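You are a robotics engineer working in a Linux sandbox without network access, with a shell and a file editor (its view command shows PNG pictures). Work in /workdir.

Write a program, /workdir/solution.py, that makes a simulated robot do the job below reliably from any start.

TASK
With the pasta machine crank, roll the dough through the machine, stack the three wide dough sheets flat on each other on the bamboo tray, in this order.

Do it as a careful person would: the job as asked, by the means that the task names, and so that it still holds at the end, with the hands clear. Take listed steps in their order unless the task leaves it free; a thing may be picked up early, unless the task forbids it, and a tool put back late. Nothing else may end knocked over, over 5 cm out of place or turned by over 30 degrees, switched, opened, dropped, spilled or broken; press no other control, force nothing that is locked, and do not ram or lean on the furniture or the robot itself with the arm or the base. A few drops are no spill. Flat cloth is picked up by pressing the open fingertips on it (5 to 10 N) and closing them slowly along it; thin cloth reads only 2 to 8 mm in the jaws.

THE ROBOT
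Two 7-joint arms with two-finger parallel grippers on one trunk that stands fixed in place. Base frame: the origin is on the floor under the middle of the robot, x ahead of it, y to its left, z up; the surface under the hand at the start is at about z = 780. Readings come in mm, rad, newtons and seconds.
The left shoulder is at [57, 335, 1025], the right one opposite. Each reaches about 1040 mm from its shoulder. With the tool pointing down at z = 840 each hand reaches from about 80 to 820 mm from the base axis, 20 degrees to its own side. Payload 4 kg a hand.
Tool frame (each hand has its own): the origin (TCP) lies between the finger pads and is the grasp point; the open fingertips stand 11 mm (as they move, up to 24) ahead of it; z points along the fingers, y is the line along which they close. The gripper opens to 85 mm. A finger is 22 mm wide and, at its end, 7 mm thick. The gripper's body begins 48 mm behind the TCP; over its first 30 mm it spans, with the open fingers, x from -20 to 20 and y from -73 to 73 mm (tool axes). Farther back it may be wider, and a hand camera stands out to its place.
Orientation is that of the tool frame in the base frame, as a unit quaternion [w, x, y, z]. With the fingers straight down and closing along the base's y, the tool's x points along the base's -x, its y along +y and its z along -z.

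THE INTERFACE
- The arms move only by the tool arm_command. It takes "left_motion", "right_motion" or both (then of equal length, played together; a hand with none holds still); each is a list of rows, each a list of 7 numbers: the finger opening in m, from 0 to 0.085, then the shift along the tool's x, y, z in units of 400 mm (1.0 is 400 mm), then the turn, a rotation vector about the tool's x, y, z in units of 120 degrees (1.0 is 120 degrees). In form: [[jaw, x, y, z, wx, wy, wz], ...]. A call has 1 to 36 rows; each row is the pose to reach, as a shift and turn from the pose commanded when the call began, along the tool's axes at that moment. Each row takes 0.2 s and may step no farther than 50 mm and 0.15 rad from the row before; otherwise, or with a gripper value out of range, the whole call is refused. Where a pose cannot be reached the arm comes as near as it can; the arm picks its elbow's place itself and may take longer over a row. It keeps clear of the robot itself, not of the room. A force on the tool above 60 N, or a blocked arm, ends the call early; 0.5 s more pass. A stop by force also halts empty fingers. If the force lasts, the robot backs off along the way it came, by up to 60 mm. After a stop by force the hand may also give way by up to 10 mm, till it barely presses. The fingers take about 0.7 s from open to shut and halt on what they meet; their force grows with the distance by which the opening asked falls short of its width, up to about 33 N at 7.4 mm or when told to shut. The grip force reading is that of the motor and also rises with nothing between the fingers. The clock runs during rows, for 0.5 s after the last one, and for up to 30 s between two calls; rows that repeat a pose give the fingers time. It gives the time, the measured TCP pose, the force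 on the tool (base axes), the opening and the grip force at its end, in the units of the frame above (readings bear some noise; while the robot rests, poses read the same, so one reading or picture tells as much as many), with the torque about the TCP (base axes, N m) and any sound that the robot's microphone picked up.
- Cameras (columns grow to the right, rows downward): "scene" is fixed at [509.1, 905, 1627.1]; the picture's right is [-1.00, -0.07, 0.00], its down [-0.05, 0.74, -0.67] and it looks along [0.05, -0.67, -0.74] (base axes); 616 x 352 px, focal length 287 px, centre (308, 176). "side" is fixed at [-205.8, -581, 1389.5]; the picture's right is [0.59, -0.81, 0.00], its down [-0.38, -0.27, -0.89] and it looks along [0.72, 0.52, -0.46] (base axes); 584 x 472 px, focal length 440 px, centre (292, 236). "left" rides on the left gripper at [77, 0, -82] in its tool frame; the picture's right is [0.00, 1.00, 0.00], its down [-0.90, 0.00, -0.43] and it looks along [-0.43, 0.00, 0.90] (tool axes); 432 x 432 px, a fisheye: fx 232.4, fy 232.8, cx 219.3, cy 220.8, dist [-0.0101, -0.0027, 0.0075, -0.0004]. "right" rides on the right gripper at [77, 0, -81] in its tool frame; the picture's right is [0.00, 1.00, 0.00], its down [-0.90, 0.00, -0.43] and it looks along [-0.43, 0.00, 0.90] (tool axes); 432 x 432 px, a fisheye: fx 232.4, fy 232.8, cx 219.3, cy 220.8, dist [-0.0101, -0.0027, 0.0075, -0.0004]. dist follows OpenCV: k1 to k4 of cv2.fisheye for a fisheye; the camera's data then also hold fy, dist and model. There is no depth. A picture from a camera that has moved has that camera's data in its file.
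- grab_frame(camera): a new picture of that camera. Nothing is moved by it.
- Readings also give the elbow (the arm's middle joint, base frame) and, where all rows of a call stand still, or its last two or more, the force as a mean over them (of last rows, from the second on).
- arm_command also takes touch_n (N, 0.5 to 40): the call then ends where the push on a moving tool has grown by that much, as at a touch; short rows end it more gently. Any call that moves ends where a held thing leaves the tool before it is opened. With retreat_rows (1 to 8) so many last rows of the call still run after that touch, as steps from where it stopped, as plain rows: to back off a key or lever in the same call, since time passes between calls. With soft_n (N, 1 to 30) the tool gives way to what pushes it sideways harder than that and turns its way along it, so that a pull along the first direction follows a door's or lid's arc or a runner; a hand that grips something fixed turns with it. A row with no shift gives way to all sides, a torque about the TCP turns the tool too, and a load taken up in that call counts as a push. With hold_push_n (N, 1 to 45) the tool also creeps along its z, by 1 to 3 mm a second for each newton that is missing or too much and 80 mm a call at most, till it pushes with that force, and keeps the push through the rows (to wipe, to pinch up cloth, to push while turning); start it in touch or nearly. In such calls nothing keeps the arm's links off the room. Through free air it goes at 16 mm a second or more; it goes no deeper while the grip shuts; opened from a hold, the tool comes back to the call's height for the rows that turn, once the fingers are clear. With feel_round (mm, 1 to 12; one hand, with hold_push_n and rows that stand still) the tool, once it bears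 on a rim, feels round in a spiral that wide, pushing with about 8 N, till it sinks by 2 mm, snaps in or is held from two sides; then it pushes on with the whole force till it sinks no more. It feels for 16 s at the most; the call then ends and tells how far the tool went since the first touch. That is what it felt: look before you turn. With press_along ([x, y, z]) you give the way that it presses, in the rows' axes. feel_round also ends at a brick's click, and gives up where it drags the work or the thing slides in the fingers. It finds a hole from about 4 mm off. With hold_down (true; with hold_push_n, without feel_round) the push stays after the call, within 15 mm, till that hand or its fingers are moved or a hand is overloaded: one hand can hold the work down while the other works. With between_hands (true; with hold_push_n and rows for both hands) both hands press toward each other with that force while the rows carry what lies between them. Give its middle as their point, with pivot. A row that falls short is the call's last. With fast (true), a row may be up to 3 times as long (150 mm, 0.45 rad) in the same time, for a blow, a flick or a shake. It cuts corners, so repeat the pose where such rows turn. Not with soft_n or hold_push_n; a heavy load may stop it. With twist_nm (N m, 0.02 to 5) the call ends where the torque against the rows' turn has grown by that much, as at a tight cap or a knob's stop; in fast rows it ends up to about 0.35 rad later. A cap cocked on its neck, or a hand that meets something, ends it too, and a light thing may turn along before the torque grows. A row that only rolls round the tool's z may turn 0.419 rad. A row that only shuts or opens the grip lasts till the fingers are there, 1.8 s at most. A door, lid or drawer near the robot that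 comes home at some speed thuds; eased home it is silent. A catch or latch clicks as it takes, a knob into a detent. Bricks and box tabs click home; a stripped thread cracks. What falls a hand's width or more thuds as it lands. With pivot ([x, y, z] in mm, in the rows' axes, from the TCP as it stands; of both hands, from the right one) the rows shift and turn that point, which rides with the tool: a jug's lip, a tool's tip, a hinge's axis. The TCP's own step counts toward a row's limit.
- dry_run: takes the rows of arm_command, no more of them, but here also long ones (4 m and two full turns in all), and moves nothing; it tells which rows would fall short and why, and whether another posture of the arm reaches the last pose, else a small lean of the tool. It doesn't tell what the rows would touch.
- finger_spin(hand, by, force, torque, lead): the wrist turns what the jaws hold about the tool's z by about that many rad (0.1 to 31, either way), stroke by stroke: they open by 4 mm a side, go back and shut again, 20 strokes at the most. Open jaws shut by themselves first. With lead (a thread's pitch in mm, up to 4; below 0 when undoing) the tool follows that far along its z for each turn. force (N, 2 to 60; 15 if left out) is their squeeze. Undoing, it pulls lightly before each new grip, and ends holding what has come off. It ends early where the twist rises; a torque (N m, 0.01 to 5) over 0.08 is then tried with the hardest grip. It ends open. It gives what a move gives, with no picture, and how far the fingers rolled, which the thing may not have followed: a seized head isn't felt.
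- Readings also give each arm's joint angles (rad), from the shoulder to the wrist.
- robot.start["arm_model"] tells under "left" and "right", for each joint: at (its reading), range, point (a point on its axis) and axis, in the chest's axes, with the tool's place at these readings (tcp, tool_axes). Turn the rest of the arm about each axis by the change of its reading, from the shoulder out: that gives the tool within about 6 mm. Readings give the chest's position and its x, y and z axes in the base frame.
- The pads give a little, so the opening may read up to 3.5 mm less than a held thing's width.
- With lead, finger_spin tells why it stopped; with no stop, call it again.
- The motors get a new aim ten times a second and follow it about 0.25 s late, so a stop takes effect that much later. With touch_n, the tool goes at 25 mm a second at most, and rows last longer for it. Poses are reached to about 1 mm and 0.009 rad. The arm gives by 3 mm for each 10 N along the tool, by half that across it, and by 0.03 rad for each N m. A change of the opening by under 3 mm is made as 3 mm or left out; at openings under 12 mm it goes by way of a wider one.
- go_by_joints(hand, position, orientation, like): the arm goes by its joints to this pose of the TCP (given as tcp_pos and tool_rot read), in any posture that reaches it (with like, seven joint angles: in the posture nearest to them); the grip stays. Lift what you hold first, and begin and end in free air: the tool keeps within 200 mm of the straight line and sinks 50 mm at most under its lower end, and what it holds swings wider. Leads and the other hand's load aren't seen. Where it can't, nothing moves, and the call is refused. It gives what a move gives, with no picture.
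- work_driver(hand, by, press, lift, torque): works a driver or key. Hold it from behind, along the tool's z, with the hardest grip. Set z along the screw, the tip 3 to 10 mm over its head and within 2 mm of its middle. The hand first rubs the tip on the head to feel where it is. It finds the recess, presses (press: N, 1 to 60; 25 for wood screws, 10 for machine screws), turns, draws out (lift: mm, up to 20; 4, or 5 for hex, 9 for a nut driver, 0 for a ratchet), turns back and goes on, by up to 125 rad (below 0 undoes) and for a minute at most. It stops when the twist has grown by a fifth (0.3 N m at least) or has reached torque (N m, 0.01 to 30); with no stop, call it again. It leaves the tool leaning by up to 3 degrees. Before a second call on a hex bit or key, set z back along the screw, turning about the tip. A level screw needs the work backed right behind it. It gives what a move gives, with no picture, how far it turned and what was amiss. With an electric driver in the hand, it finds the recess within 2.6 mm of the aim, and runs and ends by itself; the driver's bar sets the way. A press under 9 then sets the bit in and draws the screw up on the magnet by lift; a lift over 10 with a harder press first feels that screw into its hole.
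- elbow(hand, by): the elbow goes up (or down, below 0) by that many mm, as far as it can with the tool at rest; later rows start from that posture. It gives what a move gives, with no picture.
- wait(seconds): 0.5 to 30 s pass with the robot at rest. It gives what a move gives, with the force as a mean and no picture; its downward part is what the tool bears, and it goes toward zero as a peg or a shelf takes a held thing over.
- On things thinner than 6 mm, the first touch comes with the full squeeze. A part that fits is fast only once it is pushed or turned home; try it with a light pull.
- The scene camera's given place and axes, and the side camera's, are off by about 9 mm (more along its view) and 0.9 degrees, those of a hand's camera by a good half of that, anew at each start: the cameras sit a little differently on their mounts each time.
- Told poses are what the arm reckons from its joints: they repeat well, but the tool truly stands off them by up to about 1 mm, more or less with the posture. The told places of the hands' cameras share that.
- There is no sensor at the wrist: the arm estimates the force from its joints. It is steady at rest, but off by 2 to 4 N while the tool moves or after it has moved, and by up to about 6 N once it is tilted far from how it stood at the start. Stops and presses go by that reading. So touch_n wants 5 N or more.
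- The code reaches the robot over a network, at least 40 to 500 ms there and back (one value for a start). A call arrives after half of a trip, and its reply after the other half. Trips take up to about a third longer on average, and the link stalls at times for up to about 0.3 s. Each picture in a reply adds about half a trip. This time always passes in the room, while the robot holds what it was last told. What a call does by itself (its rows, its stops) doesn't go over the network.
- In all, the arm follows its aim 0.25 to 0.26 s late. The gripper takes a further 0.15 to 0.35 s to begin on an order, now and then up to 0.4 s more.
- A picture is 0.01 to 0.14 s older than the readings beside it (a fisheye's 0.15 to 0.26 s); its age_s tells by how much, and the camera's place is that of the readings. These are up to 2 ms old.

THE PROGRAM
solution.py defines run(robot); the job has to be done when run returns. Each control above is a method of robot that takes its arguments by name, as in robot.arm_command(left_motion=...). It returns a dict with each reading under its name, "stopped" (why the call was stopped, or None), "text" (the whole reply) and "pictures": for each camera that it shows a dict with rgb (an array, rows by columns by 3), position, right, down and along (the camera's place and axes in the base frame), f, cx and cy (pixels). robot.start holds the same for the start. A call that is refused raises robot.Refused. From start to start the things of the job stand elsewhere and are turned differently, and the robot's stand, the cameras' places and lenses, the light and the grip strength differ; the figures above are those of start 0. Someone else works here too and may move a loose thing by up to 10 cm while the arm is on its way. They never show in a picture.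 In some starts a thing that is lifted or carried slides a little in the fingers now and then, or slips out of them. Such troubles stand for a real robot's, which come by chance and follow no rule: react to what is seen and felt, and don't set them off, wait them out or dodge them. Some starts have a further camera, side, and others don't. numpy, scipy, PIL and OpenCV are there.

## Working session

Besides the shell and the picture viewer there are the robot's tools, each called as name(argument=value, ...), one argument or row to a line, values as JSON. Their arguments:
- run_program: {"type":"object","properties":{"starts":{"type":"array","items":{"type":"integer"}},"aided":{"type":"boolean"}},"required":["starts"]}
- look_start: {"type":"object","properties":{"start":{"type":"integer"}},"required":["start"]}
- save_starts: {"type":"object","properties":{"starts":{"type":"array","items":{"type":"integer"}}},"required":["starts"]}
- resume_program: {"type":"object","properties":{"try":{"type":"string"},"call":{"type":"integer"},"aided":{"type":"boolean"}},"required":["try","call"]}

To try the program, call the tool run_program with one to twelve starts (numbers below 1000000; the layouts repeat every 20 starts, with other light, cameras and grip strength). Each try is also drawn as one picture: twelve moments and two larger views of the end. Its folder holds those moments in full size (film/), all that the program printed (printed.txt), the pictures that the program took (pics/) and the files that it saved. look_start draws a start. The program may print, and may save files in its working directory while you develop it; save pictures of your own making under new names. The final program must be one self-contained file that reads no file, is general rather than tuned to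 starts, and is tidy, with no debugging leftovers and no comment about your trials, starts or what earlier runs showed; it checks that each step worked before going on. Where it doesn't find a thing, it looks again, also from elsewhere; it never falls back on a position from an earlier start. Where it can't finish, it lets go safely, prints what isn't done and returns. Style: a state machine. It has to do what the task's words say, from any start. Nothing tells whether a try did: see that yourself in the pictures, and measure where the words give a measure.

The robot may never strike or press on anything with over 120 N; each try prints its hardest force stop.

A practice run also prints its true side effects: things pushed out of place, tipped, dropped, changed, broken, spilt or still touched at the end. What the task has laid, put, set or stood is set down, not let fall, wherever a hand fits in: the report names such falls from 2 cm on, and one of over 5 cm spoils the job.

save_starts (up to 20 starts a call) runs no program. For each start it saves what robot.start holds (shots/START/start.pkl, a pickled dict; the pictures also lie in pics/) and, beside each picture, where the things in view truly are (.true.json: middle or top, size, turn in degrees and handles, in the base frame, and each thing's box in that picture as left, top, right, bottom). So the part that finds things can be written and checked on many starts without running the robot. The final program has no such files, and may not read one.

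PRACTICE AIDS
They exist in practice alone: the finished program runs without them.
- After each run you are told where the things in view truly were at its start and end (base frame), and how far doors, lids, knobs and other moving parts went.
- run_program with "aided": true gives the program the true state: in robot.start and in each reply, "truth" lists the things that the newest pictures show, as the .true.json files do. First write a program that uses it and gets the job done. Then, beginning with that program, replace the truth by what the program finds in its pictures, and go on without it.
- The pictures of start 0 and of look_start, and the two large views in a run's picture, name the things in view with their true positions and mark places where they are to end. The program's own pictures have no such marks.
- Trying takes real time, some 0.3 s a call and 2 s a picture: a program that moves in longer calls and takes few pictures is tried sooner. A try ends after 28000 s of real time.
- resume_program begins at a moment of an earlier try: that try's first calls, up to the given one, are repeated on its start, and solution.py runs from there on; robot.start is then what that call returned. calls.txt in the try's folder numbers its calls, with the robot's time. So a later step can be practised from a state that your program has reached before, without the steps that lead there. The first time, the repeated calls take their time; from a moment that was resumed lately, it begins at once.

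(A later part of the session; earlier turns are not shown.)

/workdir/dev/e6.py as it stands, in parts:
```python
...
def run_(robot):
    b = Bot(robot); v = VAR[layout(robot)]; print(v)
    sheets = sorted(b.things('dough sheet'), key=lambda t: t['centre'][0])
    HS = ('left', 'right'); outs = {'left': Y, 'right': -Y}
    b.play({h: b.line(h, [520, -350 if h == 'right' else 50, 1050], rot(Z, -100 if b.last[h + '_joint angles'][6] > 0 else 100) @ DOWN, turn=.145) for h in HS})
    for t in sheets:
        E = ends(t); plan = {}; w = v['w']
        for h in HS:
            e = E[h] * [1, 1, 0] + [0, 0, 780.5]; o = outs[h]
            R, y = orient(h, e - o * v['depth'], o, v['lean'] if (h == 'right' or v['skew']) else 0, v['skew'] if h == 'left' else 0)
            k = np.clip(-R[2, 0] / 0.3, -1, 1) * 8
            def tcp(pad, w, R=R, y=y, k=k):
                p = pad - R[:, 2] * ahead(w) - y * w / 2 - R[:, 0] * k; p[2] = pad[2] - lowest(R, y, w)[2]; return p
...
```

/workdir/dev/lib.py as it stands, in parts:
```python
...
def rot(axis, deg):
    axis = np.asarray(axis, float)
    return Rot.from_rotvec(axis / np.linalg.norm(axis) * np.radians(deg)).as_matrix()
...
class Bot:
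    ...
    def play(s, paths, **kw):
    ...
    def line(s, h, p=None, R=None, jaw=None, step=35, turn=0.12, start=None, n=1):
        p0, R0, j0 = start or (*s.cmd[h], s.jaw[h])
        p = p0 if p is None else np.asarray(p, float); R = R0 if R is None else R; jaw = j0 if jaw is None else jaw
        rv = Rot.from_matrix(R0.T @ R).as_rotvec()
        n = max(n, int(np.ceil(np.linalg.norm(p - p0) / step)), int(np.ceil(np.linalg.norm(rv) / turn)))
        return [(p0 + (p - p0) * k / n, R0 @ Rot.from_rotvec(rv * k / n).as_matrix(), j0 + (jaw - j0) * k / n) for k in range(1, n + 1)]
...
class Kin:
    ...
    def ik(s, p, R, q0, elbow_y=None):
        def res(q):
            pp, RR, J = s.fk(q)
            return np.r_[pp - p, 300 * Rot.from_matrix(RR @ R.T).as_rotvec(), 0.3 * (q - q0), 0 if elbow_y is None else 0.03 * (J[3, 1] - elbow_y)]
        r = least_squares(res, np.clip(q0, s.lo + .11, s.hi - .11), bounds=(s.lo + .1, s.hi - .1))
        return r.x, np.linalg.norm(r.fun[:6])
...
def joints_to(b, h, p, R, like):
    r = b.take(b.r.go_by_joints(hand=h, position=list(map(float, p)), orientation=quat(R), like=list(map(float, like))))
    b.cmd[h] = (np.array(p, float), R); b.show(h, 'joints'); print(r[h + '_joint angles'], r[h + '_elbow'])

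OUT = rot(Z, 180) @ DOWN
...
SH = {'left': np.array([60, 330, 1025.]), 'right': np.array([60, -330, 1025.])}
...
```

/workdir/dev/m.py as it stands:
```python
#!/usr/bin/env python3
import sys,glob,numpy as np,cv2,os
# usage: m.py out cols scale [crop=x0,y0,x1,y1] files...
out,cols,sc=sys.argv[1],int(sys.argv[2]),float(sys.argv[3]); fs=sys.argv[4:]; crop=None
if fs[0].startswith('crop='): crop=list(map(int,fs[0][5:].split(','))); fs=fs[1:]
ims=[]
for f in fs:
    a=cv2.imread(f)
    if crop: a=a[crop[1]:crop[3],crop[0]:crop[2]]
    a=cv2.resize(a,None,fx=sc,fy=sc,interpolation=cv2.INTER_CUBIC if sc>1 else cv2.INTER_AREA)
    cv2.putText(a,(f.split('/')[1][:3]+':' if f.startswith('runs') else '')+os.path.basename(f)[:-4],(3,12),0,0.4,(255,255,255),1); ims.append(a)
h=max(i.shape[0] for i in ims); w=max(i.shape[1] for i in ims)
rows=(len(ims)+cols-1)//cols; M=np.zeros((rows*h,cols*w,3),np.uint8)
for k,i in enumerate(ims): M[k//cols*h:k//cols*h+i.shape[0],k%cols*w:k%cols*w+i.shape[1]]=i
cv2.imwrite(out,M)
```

run_program(
  starts=[16,2,14,1],
  aided=true,
)

```text
start 16: the program crashed; ended at 14 s after 6 calls; force stops 0; side effects: none; picture: runs/008_start16/film.png
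truly, at the start (base frame, mm): pasta machine crank middle [503.0, -495.0, 871.0], turned to -0.0 degrees (shut 0.0, open 360.0); flattened dough piece middle [532.0, -547.0, 901.0]; dough sheet middle [804.0, -276.0, 782.0]; dough sheet middle [740.0, -286.0, 782.0]; dough sheet middle [676.0, -285.0, 782.0]; bamboo tray middle [662.0, 468.0, 796.0], turned -88.0 degrees; purple spatula middle [522.0, -296.0, 784.0], turned -151.0 degrees; dough lump middle [616.0, 74.0, 827.0]; floury dough bowl middle [608.0, 58.0, 827.0], turned -90.0 degrees; plain roller middle [566.0, -548.0, 880.0], turned to -0.0 degrees (shut 0.0, open 360.0); thickness dial middle [668.0, -536.0, 880.0], turned to 45.0 degrees (shut 0.0, open 270.0); left wide noodle roller middle [563.0, -600.0, 887.0], turned to 0.0 degrees (shut 0.0, open 360.0); right wide noodle roller middle [562.0, -617.0, 887.0], turned to 0.0 degrees (shut 0.0, open 360.0); left fine noodle roller middle [561.0, -635.0, 887.0], turned to 0.0 degrees (shut 0.0, open 360.0); right fine noodle roller middle [560.0, -652.0, 887.0], turned to 0.0 degrees (shut 0.0, open 360.0)
truly, at the end (base frame, mm): pasta machine crank middle [503.0, -495.0, 871.0], turned to -0.0 degrees (shut 0.0, open 360.0); flattened dough piece middle [532.0, -547.0, 901.0]; dough sheet middle [804.0, -276.0, 782.0]; dough sheet middle [740.0, -286.0, 782.0]; dough sheet middle [676.0, -285.0, 782.0]; bamboo tray middle [662.0, 468.0, 796.0], turned -88.0 degrees; floury dough bowl middle [608.0, 58.0, 827.0], turned -90.0 degrees; dough lump middle [616.0, 74.0, 827.0]; purple spatula middle [522.0, -296.0, 784.0], turned -151.0 degrees; plain roller middle [566.0, -548.0, 880.0], turned to -0.0 degrees (shut 0.0, open 360.0); thickness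 dial middle [668.0, -536.0, 880.0], turned to 45.0 degrees (shut 0.0, open 270.0); left wide noodle roller middle [563.0, -600.0, 887.0], turned to 0.0 degrees (shut 0.0, open 360.0); right wide noodle roller middle [562.0, -617.0, 887.0], turned to 0.0 degrees (shut 0.0, open 360.0); left fine noodle roller middle [561.0, -635.0, 887.0], turned to 0.0 degrees (shut 0.0, open 360.0); right fine noodle roller middle [560.0, -652.0, 887.0], turned to 0.0 degrees (shut 0.0, open 360.0); baking powder lid middle [750.0, -585.0, 884.0], turned 100.0 degrees
truly, parts that move: pasta machine crank turns from 0 (shut) to 360 (open) degrees: -0 at the start, -0 to -0 on the way, -0 at the end; plain roller turns from 0 (shut) to 360 (open) degrees: -0 at the start, -0 to -0 on the way, -0 at the end; thickness dial turns from 0 (shut) to 270 (open) degrees: 45 at the start, 45 to 45 on the way, 45 at the end; left wide noodle roller turns from 0 (shut) to 360 (open) degrees: 0 at the start, 0 to 0 on the way, 0 at the end; right wide noodle roller turns from 0 (shut) to 360 (open) degrees: 0 at the start, 0 to 0 on the way, 0 at the end; left fine noodle roller turns from 0 (shut) to 360 (open) degrees: 0 at the start, 0 to 0 on the way, 0 at the end; right fine noodle roller turns from 0 (shut) to 360 (open) degrees: 0 at the start, 0 to 0 on the way, 0 at the end
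                                                                                                                                                                                                                                                                                                                                                                                                                                                                                                                                                                                                                                                                                                                                                                                                                                                                                                                                                                                                                                                                                                                                                                                                                                                                     
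Traceback (most recent call last):
  File "solution.py", line 153, in run
    try: run_(robot)
         ~~~~^^^^^^^
  File "solution.py", line 134, in run_
    p = tcp(ini, w); b.move(h, p - [0, 0, 8], touch_n=5, step=1.5); dz = b.pose(h)[0][2] - p[2]; print('   touch dz', round(dz, 1), b.last[h + '_wrist_force'], bool(b.last['stopped']))
                     ~~~~~~^^^^^^^^^^^^^^^^^^^^^^^^^^^^^^^^^^^^^^^
  File "solution.py", line 48, in move
    return s.play({h: path + [path[-1]] * hold}, **kw)
           ~~~~~~^^^^^^^^^^^^^^^^^^^^^^^^^^^^^^^^^^^^^
  File "solution.py", line 34, in play
    r = s.take(s.r.arm_command(**{h + '_motion': s.rows(h, v[i:i + 36]) for h, v in paths.items()}, **kw))
               ~~~~~~~~~~~~~~~^^^^^^^^^^^^^^^^^^^^^^^^^^^^^^^^^^^^^^^^^^^^^^^^^^^^^^^^^^^^^^^^^^^^^^^^^^^
Refused: row 1 steps farther than a row can; nothing moved

start 2: the program crashed; ended at 12 s after 6 calls; force stops 0; side effects: none; picture: runs/008_start2/film.png
truly, at the start (base frame, mm): pasta machine crank middle [503.0, -495.0, 871.0], turned to -0.0 degrees (shut 0.0, open 360.0); flattened dough piece middle [532.0, -547.0, 901.0]; dough sheet middle [804.0, -276.0, 782.0]; dough sheet middle [740.0, -286.0, 782.0]; dough sheet middle [676.0, -285.0, 782.0]; bamboo tray middle [645.0, 463.0, 796.0], turned -94.0 degrees; purple spatula middle [522.0, -296.0, 784.0], turned -151.0 degrees; dough lump middle [616.0, 74.0, 827.0]; floury dough bowl middle [608.0, 58.0, 827.0], turned -90.0 degrees; plain roller middle [566.0, -548.0, 880.0], turned to -0.0 degrees (shut 0.0, open 360.0); thickness dial middle [668.0, -536.0, 880.0], turned to 45.0 degrees (shut 0.0, open 270.0); left wide noodle roller middle [563.0, -600.0, 887.0], turned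 to 0.0 degrees (shut 0.0, open 360.0); right wide noodle roller middle [562.0, -617.0, 887.0], turned to 0.0 degrees (shut 0.0, open 360.0); left fine noodle roller middle [561.0, -635.0, 887.0], turned to 0.0 degrees (shut 0.0, open 360.0); right fine noodle roller middle [560.0, -652.0, 887.0], turned to 0.0 degrees (shut 0.0, open 360.0); dough ball middle [797.0, 105.0, 797.0]
truly, at the end (base frame, mm): pasta machine crank middle [503.0, -495.0, 871.0], turned to -0.0 degrees (shut 0.0, open 360.0); flattened dough piece middle [532.0, -547.0, 901.0]; dough sheet middle [804.0, -276.0, 782.0]; dough sheet middle [740.0, -286.0, 782.0]; dough sheet middle [676.0, -285.0, 782.0]; bamboo tray middle [645.0, 463.0, 796.0], turned -94.0 degrees; floury dough bowl middle [608.0, 58.0, 827.0], turned -90.0 degrees; dough lump middle [616.0, 74.0, 827.0]; purple spatula middle [522.0, -296.0, 784.0], turned -151.0 degrees; plain roller middle [566.0, -548.0, 880.0], turned to -0.0 degrees (shut 0.0, open 360.0); thickness dial middle [668.0, -536.0, 880.0], turned to 45.0 degrees (shut 0.0, open 270.0); left wide noodle roller middle [563.0, -600.0, 887.0], turned to 0.0 degrees (shut 0.0, open 360.0); right wide noodle roller middle [562.0, -617.0, 887.0], turned to 0.0 degrees (shut 0.0, open 360.0); left fine noodle roller middle [561.0, -635.0, 887.0], turned to 0.0 degrees (shut 0.0, open 360.0); right fine noodle roller middle [560.0, -652.0, 887.0], turned to 0.0 degrees (shut 0.0, open 360.0); baking powder lid middle [750.0, -585.0, 884.0], turned 100.0 degrees
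truly, parts that move: pasta machine crank turns from 0 (shut) to 360 (open) degrees: -0 at the start, -0 to -0 on the way, -0 at the end; plain roller turns from 0 (shut) to 360 (open) degrees: -0 at the start, -0 to -0 on the way, -0 at the end; thickness dial turns from 0 (shut) to 270 (open) degrees: 45 at the start, 45 to 45 on the way, 45 at the end; left wide noodle roller turns from 0 (shut) to 360 (open) degrees: 0 at the start, 0 to 0 on the way, 0 at the end; right wide noodle roller turns from 0 (shut) to 360 (open) degrees: 0 at the start, 0 to 0 on the way, 0 at the end; left fine noodle roller turns from 0 (shut) to 360 (open) degrees: 0 at the start, 0 to 0 on the way, 0 at the end; right fine noodle roller turns from 0 (shut) to 360 (open) degrees: 0 at the start, 0 to 0 on the way, 0 at the end
                                                                                                                                                                                                                                                                                                                                                                                                                                                                                                                                                                                                                                                                                                                                                                                                                                                                                                                                                                                                                                                                                                                                                                                                                                                                     
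Traceback (most recent call last):
  File "solution.py", line 153, in run
    try: run_(robot)
         ~~~~^^^^^^^
  File "solution.py", line 134, in run_
    p = tcp(ini, w); b.move(h, p - [0, 0, 8], touch_n=5, step=1.5); dz = b.pose(h)[0][2] - p[2]; print('   touch dz', round(dz, 1), b.last[h + '_wrist_force'], bool(b.last['stopped']))
                     ~~~~~~^^^^^^^^^^^^^^^^^^^^^^^^^^^^^^^^^^^^^^^
  File "solution.py", line 48, in move
    return s.play({h: path + [path[-1]] * hold}, **kw)
           ~~~~~~^^^^^^^^^^^^^^^^^^^^^^^^^^^^^^^^^^^^^
  File "solution.py", line 34, in play
    r = s.take(s.r.arm_command(**{h + '_motion': s.rows(h, v[i:i + 36]) for h, v in paths.items()}, **kw))
               ~~~~~~~~~~~~~~~^^^^^^^^^^^^^^^^^^^^^^^^^^^^^^^^^^^^^^^^^^^^^^^^^^^^^^^^^^^^^^^^^^^^^^^^^^^
Refused: row 1 steps farther than a row can; nothing moved

start 14: the program crashed; ended at 15 s after 6 calls; force stops 0; side effects: none; picture: runs/008_start14/film.png
truly, at the start (base frame, mm): pasta machine crank middle [503.0, -495.0, 871.0], turned to -0.0 degrees (shut 0.0, open 360.0); flattened dough piece middle [532.0, -547.0, 901.0]; dough sheet middle [804.0, -276.0, 782.0]; dough sheet middle [740.0, -285.0, 782.0]; dough sheet middle [676.0, -285.0, 782.0]; bamboo tray middle [684.0, 471.0, 796.0], turned -92.0 degrees; dough lump middle [616.0, 74.0, 827.0]; floury dough bowl middle [608.0, 58.0, 827.0], turned -90.0 degrees; purple spatula middle [522.0, -296.0, 784.0], turned -151.0 degrees; plain roller middle [566.0, -548.0, 880.0], turned to -0.0 degrees (shut 0.0, open 360.0)
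truly, at the end (base frame, mm): pasta machine crank middle [503.0, -495.0, 871.0], turned to -0.0 degrees (shut 0.0, open 360.0); flattened dough piece middle [532.0, -547.0, 901.0]; dough sheet middle [804.0, -276.0, 782.0]; dough sheet middle [740.0, -285.0, 782.0]; dough sheet middle [676.0, -285.0, 782.0]; bamboo tray middle [684.0, 471.0, 796.0], turned -92.0 degrees; floury dough bowl middle [608.0, 58.0, 827.0], turned -90.0 degrees; dough lump middle [616.0, 74.0, 827.0]; purple spatula middle [522.0, -296.0, 784.0], turned -151.0 degrees; plain roller middle [566.0, -548.0, 880.0], turned to -0.0 degrees (shut 0.0, open 360.0); thickness dial middle [668.0, -536.0, 880.0], turned to 45.0 degrees (shut 0.0, open 270.0); left wide noodle roller middle [563.0, -599.0, 887.0], turned to 0.0 degrees (shut 0.0, open 360.0); right wide noodle roller middle [562.0, -616.0, 887.0], turned to 0.0 degrees (shut 0.0, open 360.0); left fine noodle roller middle [561.0, -635.0, 887.0], turned to 0.0 degrees (shut 0.0, open 360.0); right fine noodle roller middle [560.0, -652.0, 887.0], turned to 0.0 degrees (shut 0.0, open 360.0); dough ball middle [797.0, 105.0, 797.0]
truly, parts that move: pasta machine crank turns from 0 (shut) to 360 (open) degrees: -0 at the start, -0 to -0 on the way, -0 at the end; plain roller turns from 0 (shut) to 360 (open) degrees: -0 at the start, -0 to -0 on the way, -0 at the end; thickness dial turns from 0 (shut) to 270 (open) degrees: 45 at the start, 45 to 45 on the way, 45 at the end; left wide noodle roller turns from 0 (shut) to 360 (open) degrees: 0 at the start, 0 to 0 on the way, 0 at the end; right wide noodle roller turns from 0 (shut) to 360 (open) degrees: 0 at the start, 0 to 0 on the way, 0 at the end; left fine noodle roller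 turns from 0 (shut) to 360 (open) degrees: 0 at the start, 0 to 0 on the way, 0 at the end; right fine noodle roller turns from 0 (shut) to 360 (open) degrees: 0 at the start, 0 to 0 on the way, 0 at the end
                                                                                                                                                                                                                                                                                                                                                                                                                                                                                                                                                                                                                                                                                                                                                                                                                                                                                                                                                                                                                                                                                                                                                                                                                                                                     
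Traceback (most recent call last):
  File "solution.py", line 153, in run
    try: run_(robot)
         ~~~~^^^^^^^
  File "solution.py", line 134, in run_
    p = tcp(ini, w); b.move(h, p - [0, 0, 8], touch_n=5, step=1.5); dz = b.pose(h)[0][2] - p[2]; print('   touch dz', round(dz, 1), b.last[h + '_wrist_force'], bool(b.last['stopped']))
                     ~~~~~~^^^^^^^^^^^^^^^^^^^^^^^^^^^^^^^^^^^^^^^
  File "solution.py", line 48, in move
    return s.play({h: path + [path[-1]] * hold}, **kw)
           ~~~~~~^^^^^^^^^^^^^^^^^^^^^^^^^^^^^^^^^^^^^
  File "solution.py", line 34, in play
    r = s.take(s.r.arm_command(**{h + '_motion': s.rows(h, v[i:i + 36]) for h, v in paths.items()}, **kw))
               ~~~~~~~~~~~~~~~^^^^^^^^^^^^^^^^^^^^^^^^^^^^^^^^^^^^^^^^^^^^^^^^^^^^^^^^^^^^^^^^^^^^^^^^^^^
Refused: row 1 steps farther than a row can; nothing moved

start 1: the program crashed; ended at 12 s after 6 calls; force stops 0; side effects: none; picture: runs/008_start1/film.png
truly, at the start (base frame, mm): pasta machine crank middle [503.0, -495.0, 871.0], turned to -0.0 degrees (shut 0.0, open 360.0); flattened dough piece middle [532.0, -547.0, 901.0]; dough sheet middle [804.0, -276.0, 782.0]; dough sheet middle [740.0, -286.0, 782.0]; dough sheet middle [676.0, -285.0, 782.0]; bamboo tray middle [636.0, 440.0, 796.0], turned -83.0 degrees; dough lump middle [616.0, 74.0, 827.0]; floury dough bowl middle [608.0, 58.0, 827.0], turned -90.0 degrees; purple spatula middle [522.0, -296.0, 784.0], turned -151.0 degrees; dough ball middle [797.0, 105.0, 797.0]; plain roller middle [566.0, -548.0, 880.0], turned to -0.0 degrees (shut 0.0, open 360.0); dough ball middle [811.0, 57.0, 797.0]
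truly, at the end (base frame, mm): pasta machine crank middle [503.0, -495.0, 871.0], turned to -0.0 degrees (shut 0.0, open 360.0); flattened dough piece middle [532.0, -547.0, 901.0]; dough sheet middle [804.0, -276.0, 782.0]; dough sheet middle [740.0, -286.0, 782.0]; dough sheet middle [676.0, -285.0, 782.0]; bamboo tray middle [636.0, 440.0, 796.0], turned -83.0 degrees; floury dough bowl middle [608.0, 58.0, 827.0], turned -90.0 degrees; dough lump middle [616.0, 74.0, 827.0]; purple spatula middle [522.0, -296.0, 784.0], turned -151.0 degrees; plain roller middle [566.0, -548.0, 880.0], turned to -0.0 degrees (shut 0.0, open 360.0); thickness dial middle [668.0, -536.0, 880.0], turned to 45.0 degrees (shut 0.0, open 270.0); right wide noodle roller middle [562.0, -617.0, 887.0], turned to 0.0 degrees (shut 0.0, open 360.0); left fine noodle roller middle [561.0, -635.0, 887.0], turned to 0.0 degrees (shut 0.0, open 360.0); right fine noodle roller middle [560.0, -652.0, 887.0], turned to 0.0 degrees (shut 0.0, open 360.0); dough ball middle [797.0, 105.0, 797.0]; dough ball middle [811.0, 57.0, 797.0]
truly, parts that move: pasta machine crank turns from 0 (shut) to 360 (open) degrees: -0 at the start, -0 to -0 on the way, -0 at the end; plain roller turns from 0 (shut) to 360 (open) degrees: -0 at the start, -0 to -0 on the way, -0 at the end; thickness dial turns from 0 (shut) to 270 (open) degrees: 45 at the start, 45 to 45 on the way, 45 at the end; right wide noodle roller turns from 0 (shut) to 360 (open) degrees: 0 at the start, 0 to 0 on the way, 0 at the end; right fine noodle roller turns from 0 (shut) to 360 (open) degrees: 0 at the start, 0 to 0 on the way, 0 at the end; left fine noodle roller turns from 0 (shut) to 360 (open) degrees: 0 at the start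, 0 to 0 on the way, 0 at the end
                                                                                                                                                                                                                                                                                                                                                                                                                                                                                                                                                                                                                                                                                                                                                                                                                                                                                                                                                                                                                                                                                                                                                                                                                                                                     
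Traceback (most recent call last):
  File "solution.py", line 153, in run
    try: run_(robot)
         ~~~~^^^^^^^
  File "solution.py", line 134, in run_
    p = tcp(ini, w); b.move(h, p - [0, 0, 8], touch_n=5, step=1.5); dz = b.pose(h)[0][2] - p[2]; print('   touch dz', round(dz, 1), b.last[h + '_wrist_force'], bool(b.last['stopped']))
                     ~~~~~~^^^^^^^^^^^^^^^^^^^^^^^^^^^^^^^^^^^^^^^
  File "solution.py", line 48, in move
    return s.play({h: path + [path[-1]] * hold}, **kw)
           ~~~~~~^^^^^^^^^^^^^^^^^^^^^^^^^^^^^^^^^^^^^
  File "solution.py", line 34, in play
    r = s.take(s.r.arm_command(**{h + '_motion': s.rows(h, v[i:i + 36]) for h, v in paths.items()}, **kw))
               ~~~~~~~~~~~~~~~^^^^^^^^^^^^^^^^^^^^^^^^^^^^^^^^^^^^^^^^^^^^^^^^^^^^^^^^^^^^^^^^^^^^^^^^^^^
Refused: row 1 steps farther than a row can; nothing moved
```

```bash
cd /workdir; for s in 16 1; do head -8 runs/008_start$s/printed.txt | cut -c1-330 | grep -v "^ *$"; done; dev/m.py dev/a.png 2 1 $(ls runs/008_start16/film/* | tail -1) $(ls runs/008_start14/film/* | tail -1)
```

```text
{'w': 40, 'depth': 16, 'gap': 4, 'lean': 0, 'skew': 1, 'press': 5}
left z [0.22, -0.19, -0.96] y [0.65, 0.76, -0.0] [ 697.5 -175.6  780.5] [ 676.  -200.5  780.5]
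right z [0.0, 0.0, -1.0] y [0.0, -1.0, 0.0] [ 669.  -381.5  780.5] [ 669.  -362.5  780.5]
[above] wall=4 t=6.1 p=[ 496.8   68.3 1063.8] dp=[0. 0. 0.] F=[0.9, 1.7, 4.1] w=40.0 g=0.1 left hand out of reach, approached as far as the arm can: row 1 (row 1: joint 6, 7 at its end (1 is at the shoulder); short by 17.0 mm and 0.122 rad)
Traceback (most recent call last):
{'w': 40, 'depth': 22, 'gap': 4, 'lean': 12, 'skew': 0, 'press': 0}
left z [0.23, -0.2, -0.95] y [0.0, 0.98, -0.2] [ 676.  -181.5  780.5] [ 676.  -206.5  780.5]
right z [0.0, 0.21, -0.98] y [0.0, -0.98, -0.21] [ 669.  -381.5  780.5] [ 669.  -356.5  780.5]
[above] wall=4 t=5.8 p=[ 497.8   63.4 1045.5] dp=[0. 0. 0.] F=[-0.8, -0.5, 2.8] w=39.5 g=0.0 left hand out of reach, approached as far as the arm can: row 1 (row 1: joint 6, 7 at its end (1 is at the shoulder); short by 17.0 mm and 0.087 rad)
Traceback (most recent call last):
```

View /workdir/dev/a.png

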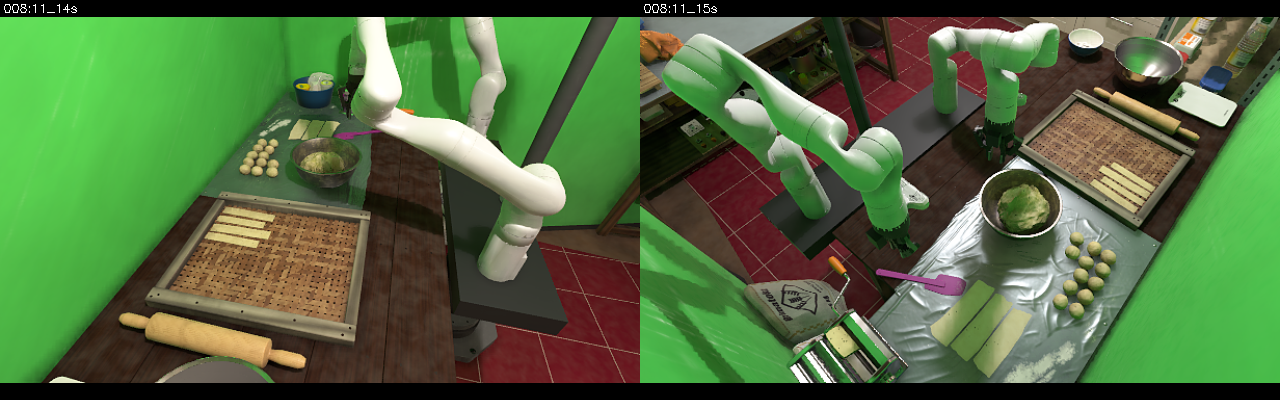

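```bash
cd /workdir; cat >> dev/lib.py <<'E'
def ready(b, h, p, R, model=None):
    k = Kin(model or b.r.start, h); d = np.array(p) - SH[h]; az = np.arctan2(d[1], d[0]) * k.ax[0, 2]
    q, e = k.ik(np.array(p, float), R, np.array([az, .5, 0, 1.3, 0, 1.3, 0])); joints_to(b, h, p, R, q)
E
python3 - <<'E'
s=open('/workdir/dev/e6.py').read()
import re
a=s.index("    b.play({h: b.line(h, [520"); e=s.index("\n",a)
s=s[:a]+"    ready(b, 'left', [520, 150, 1030], rot(Z, -30) @ OUT); ready(b, 'right', [560, -330, 1030], OUT)"+s[e:]
open('/workdir/dev/e6.py','w').write(s)
E
cat > dev/tail.py <<'E'
def run(robot):
    import traceback
    try: run_(robot)
    except Exception: tb = traceback.format_exc(); print(tb); print(' ' * 2500); print(tb[-300:])
    else: print(' ' * 2500)
E
cat dev/lib.py dev/e6.py dev/tail.py > solution.py
```

```text
(no output)
```

run_program(
  starts=[2],
  aided=true,
)

```text
start 2: the program ran to its end; ended at 36 s after 17 calls; force stops 0; side effects: dough sheet is still touched; picture: runs/009_start2/film.png
truly, at the start (base frame, mm): pasta machine crank middle [503.0, -495.0, 871.0], turned to -0.0 degrees (shut 0.0, open 360.0); flattened dough piece middle [532.0, -547.0, 901.0]; dough sheet middle [804.0, -276.0, 782.0]; dough sheet middle [740.0, -286.0, 782.0]; dough sheet middle [676.0, -285.0, 782.0]; bamboo tray middle [645.0, 463.0, 796.0], turned -94.0 degrees; purple spatula middle [522.0, -296.0, 784.0], turned -151.0 degrees; dough lump middle [616.0, 74.0, 827.0]; floury dough bowl middle [608.0, 58.0, 827.0], turned -90.0 degrees; plain roller middle [566.0, -548.0, 880.0], turned to -0.0 degrees (shut 0.0, open 360.0); thickness dial middle [668.0, -536.0, 880.0], turned to 45.0 degrees (shut 0.0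, open 270.0); left wide noodle roller middle [563.0, -600.0, 887.0], turned to 0.0 degrees (shut 0.0, open 360.0); right wide noodle roller middle [562.0, -617.0, 887.0], turned to 0.0 degrees (shut 0.0, open 360.0); left fine noodle roller middle [561.0, -635.0, 887.0], turned to 0.0 degrees (shut 0.0, open 360.0); right fine noodle roller middle [560.0, -652.0, 887.0], turned to 0.0 degrees (shut 0.0, open 360.0); dough ball middle [797.0, 105.0, 797.0]
truly, at the end (base frame, mm): pasta machine crank middle [503.0, -495.0, 871.0], turned to -0.0 degrees (shut 0.0, open 360.0); flattened dough piece middle [532.0, -547.0, 901.0]; dough sheet middle [804.0, -276.0, 782.0]; dough sheet middle [740.0, -286.0, 782.0]; dough sheet middle [675.0, -291.0, 789.0]; bamboo tray middle [645.0, 463.0, 796.0], turned -94.0 degrees; purple spatula middle [522.0, -296.0, 784.0], turned -151.0 degrees; dough ball middle [864.0, -93.0, 795.0]; baking powder lid middle [750.0, -585.0, 884.0], turned 100.0 degrees; dough ball middle [862.0, -39.0, 795.0]; left wide noodle roller middle [563.0, -600.0, 887.0], turned to 0.0 degrees (shut 0.0, open 360.0); dough ball middle [910.0, -85.0, 795.0]; blue plastic basin middle [814.0, -586.0, 829.0], turned -90.0 degrees; floury dough bowl middle [608.0, 58.0, 827.0], turned -90.0 degrees; right wide noodle roller middle [562.0, -617.0, 887.0], turned to 0.0 degrees (shut 0.0, open 360.0); margarine lid middle [865.0, -563.0, 866.0], turned -65.0 degrees
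truly, parts that move: pasta machine crank turns from 0 (shut) to 360 (open) degrees: -0 at the start, -0 to -0 on the way, -0 at the end; plain roller turns from 0 (shut) to 360 (open) degrees: -0 at the start, -0 to -0 on the way, -0 at the end; thickness dial turns from 0 (shut) to 270 (open) degrees: 45 at the start, 45 to 45 on the way, 45 at the end; left wide noodle roller turns from 0 (shut) to 360 (open) degrees: 0 at the start, 0 to 0 on the way, 0 at the end; right wide noodle roller turns from 0 (shut) to 360 (open) degrees: 0 at the start, 0 to 0 on the way, 0 at the end; left fine noodle roller turns from 0 (shut) to 360 (open) degrees: 0 at the start, 0 to 0 on the way, 0 at the end; right fine noodle roller turns from 0 (shut) to 360 (open) degrees: 0 at the start, 0 to 0 on the way, 0 at the end
```

```bash
cd /workdir; cat > dev/p.sh <<'E'
#!/bin/bash
grep -v "^ *$" runs/$1/printed.txt | sed 's/  */ /g; s/\[ /[/g; s/, /,/g' | cut -c1-${2:-200}
E
chmod +x dev/p.sh; dev/p.sh 009_start2 | tail -n +6; dev/m.py dev/a.png 3 1.8 crop=100,110,340,330 $(ls runs/009_start2/pics/*left.png | grep -v 000_) $(ls runs/009_start2/pics/*right.png | grep -v 000_)
```

```text
left z [0.18,-0.25,-0.95] y [0.66,0.75,-0.07] [701.2 -175.6 780.5] [676. -204.5 780.5]
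right z [0.0,0.07,-1.0] y [0.0,-1.0,-0.07] [669. -381.5 780.5] [669. -358.5 780.5]
[above] wall=20 t=20.4 p=[691.5 -188.5 816.6] dp=[0.5 -0.2 0.1] F=[1.8,0.8,0.9] w=36.5 g=0.1 
 touch dz -1.2 [0.6,-0.6,1.6] True
[above] wall=26 t=23.1 p=[669.5 -365.1 814.2] dp=[0.5 0.1 -0.1] F=[-0.5,0.8,1.8] w=36.5 g=0.0 stopped in row 11 (left hand): the force on the tool changed by as much as was asked; the commanded pose n
 touch dz -0.5 [-0.1,0.1,1.7] True
[pinch] wall=52 t=29.4 p=[676.5 -205.1 808.9] dp=[0.4 -0.3 0.5] F=[0.8,0.7,0.7] w=2.9 g=0.5 
[pinch] wall=54 t=29.4 p=[669.3 -358.8 806.6] dp=[0.3 -0.6 -0.3] F=[-0.1,0.1,1.2] w=3.6 g=0.3 
 c [674,-287,782] [[702,-206,782],[648,-190,783],[624,-361,790],[704,-368,795]] top 801.0
[lift] wall=67 t=31.1 p=[675.1 -212.3 841.5] dp=[0. 0. 0.] F=[0.2,-0.1,-0.3] w=2.9 g=0.0 left hand out of reach,approached as far as the arm can: row 4 (row 4: joint 4 at its end (1 is at the shoulder
[lift] wall=70 t=31.1 p=[669.1 -347.8 849.7] dp=[0. 0. 0.] F=[-0.3,0.2,0.6] w=3.6 g=0.6 left hand out of reach,approached as far as the arm can: row 4 (row 4: joint 4 at its end (1 is at the shoulder)
 c [672,-283,796] [[696,-201,782],[641,-191,783],[624,-351,831],[705,-357,836]] top 843.0
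[free] wall=101 t=35.8 p=[676.2 -204.8 848.2] dp=[0.1 0. -0.2] F=[-1.6,0.3,0.6] w=19.9 g=0.0 
[free] wall=102 t=35.8 p=[669.5 -358.7 846.2] dp=[0.5 -0.5 -0.7] F=[-1.2,0.6,0.8] w=19.7 g=0.0 
 c [675,-291,789] [[691,-368,834],[697,-202,782],[640,-193,780],[640,-384,790]] top 842.0
STUCK
```

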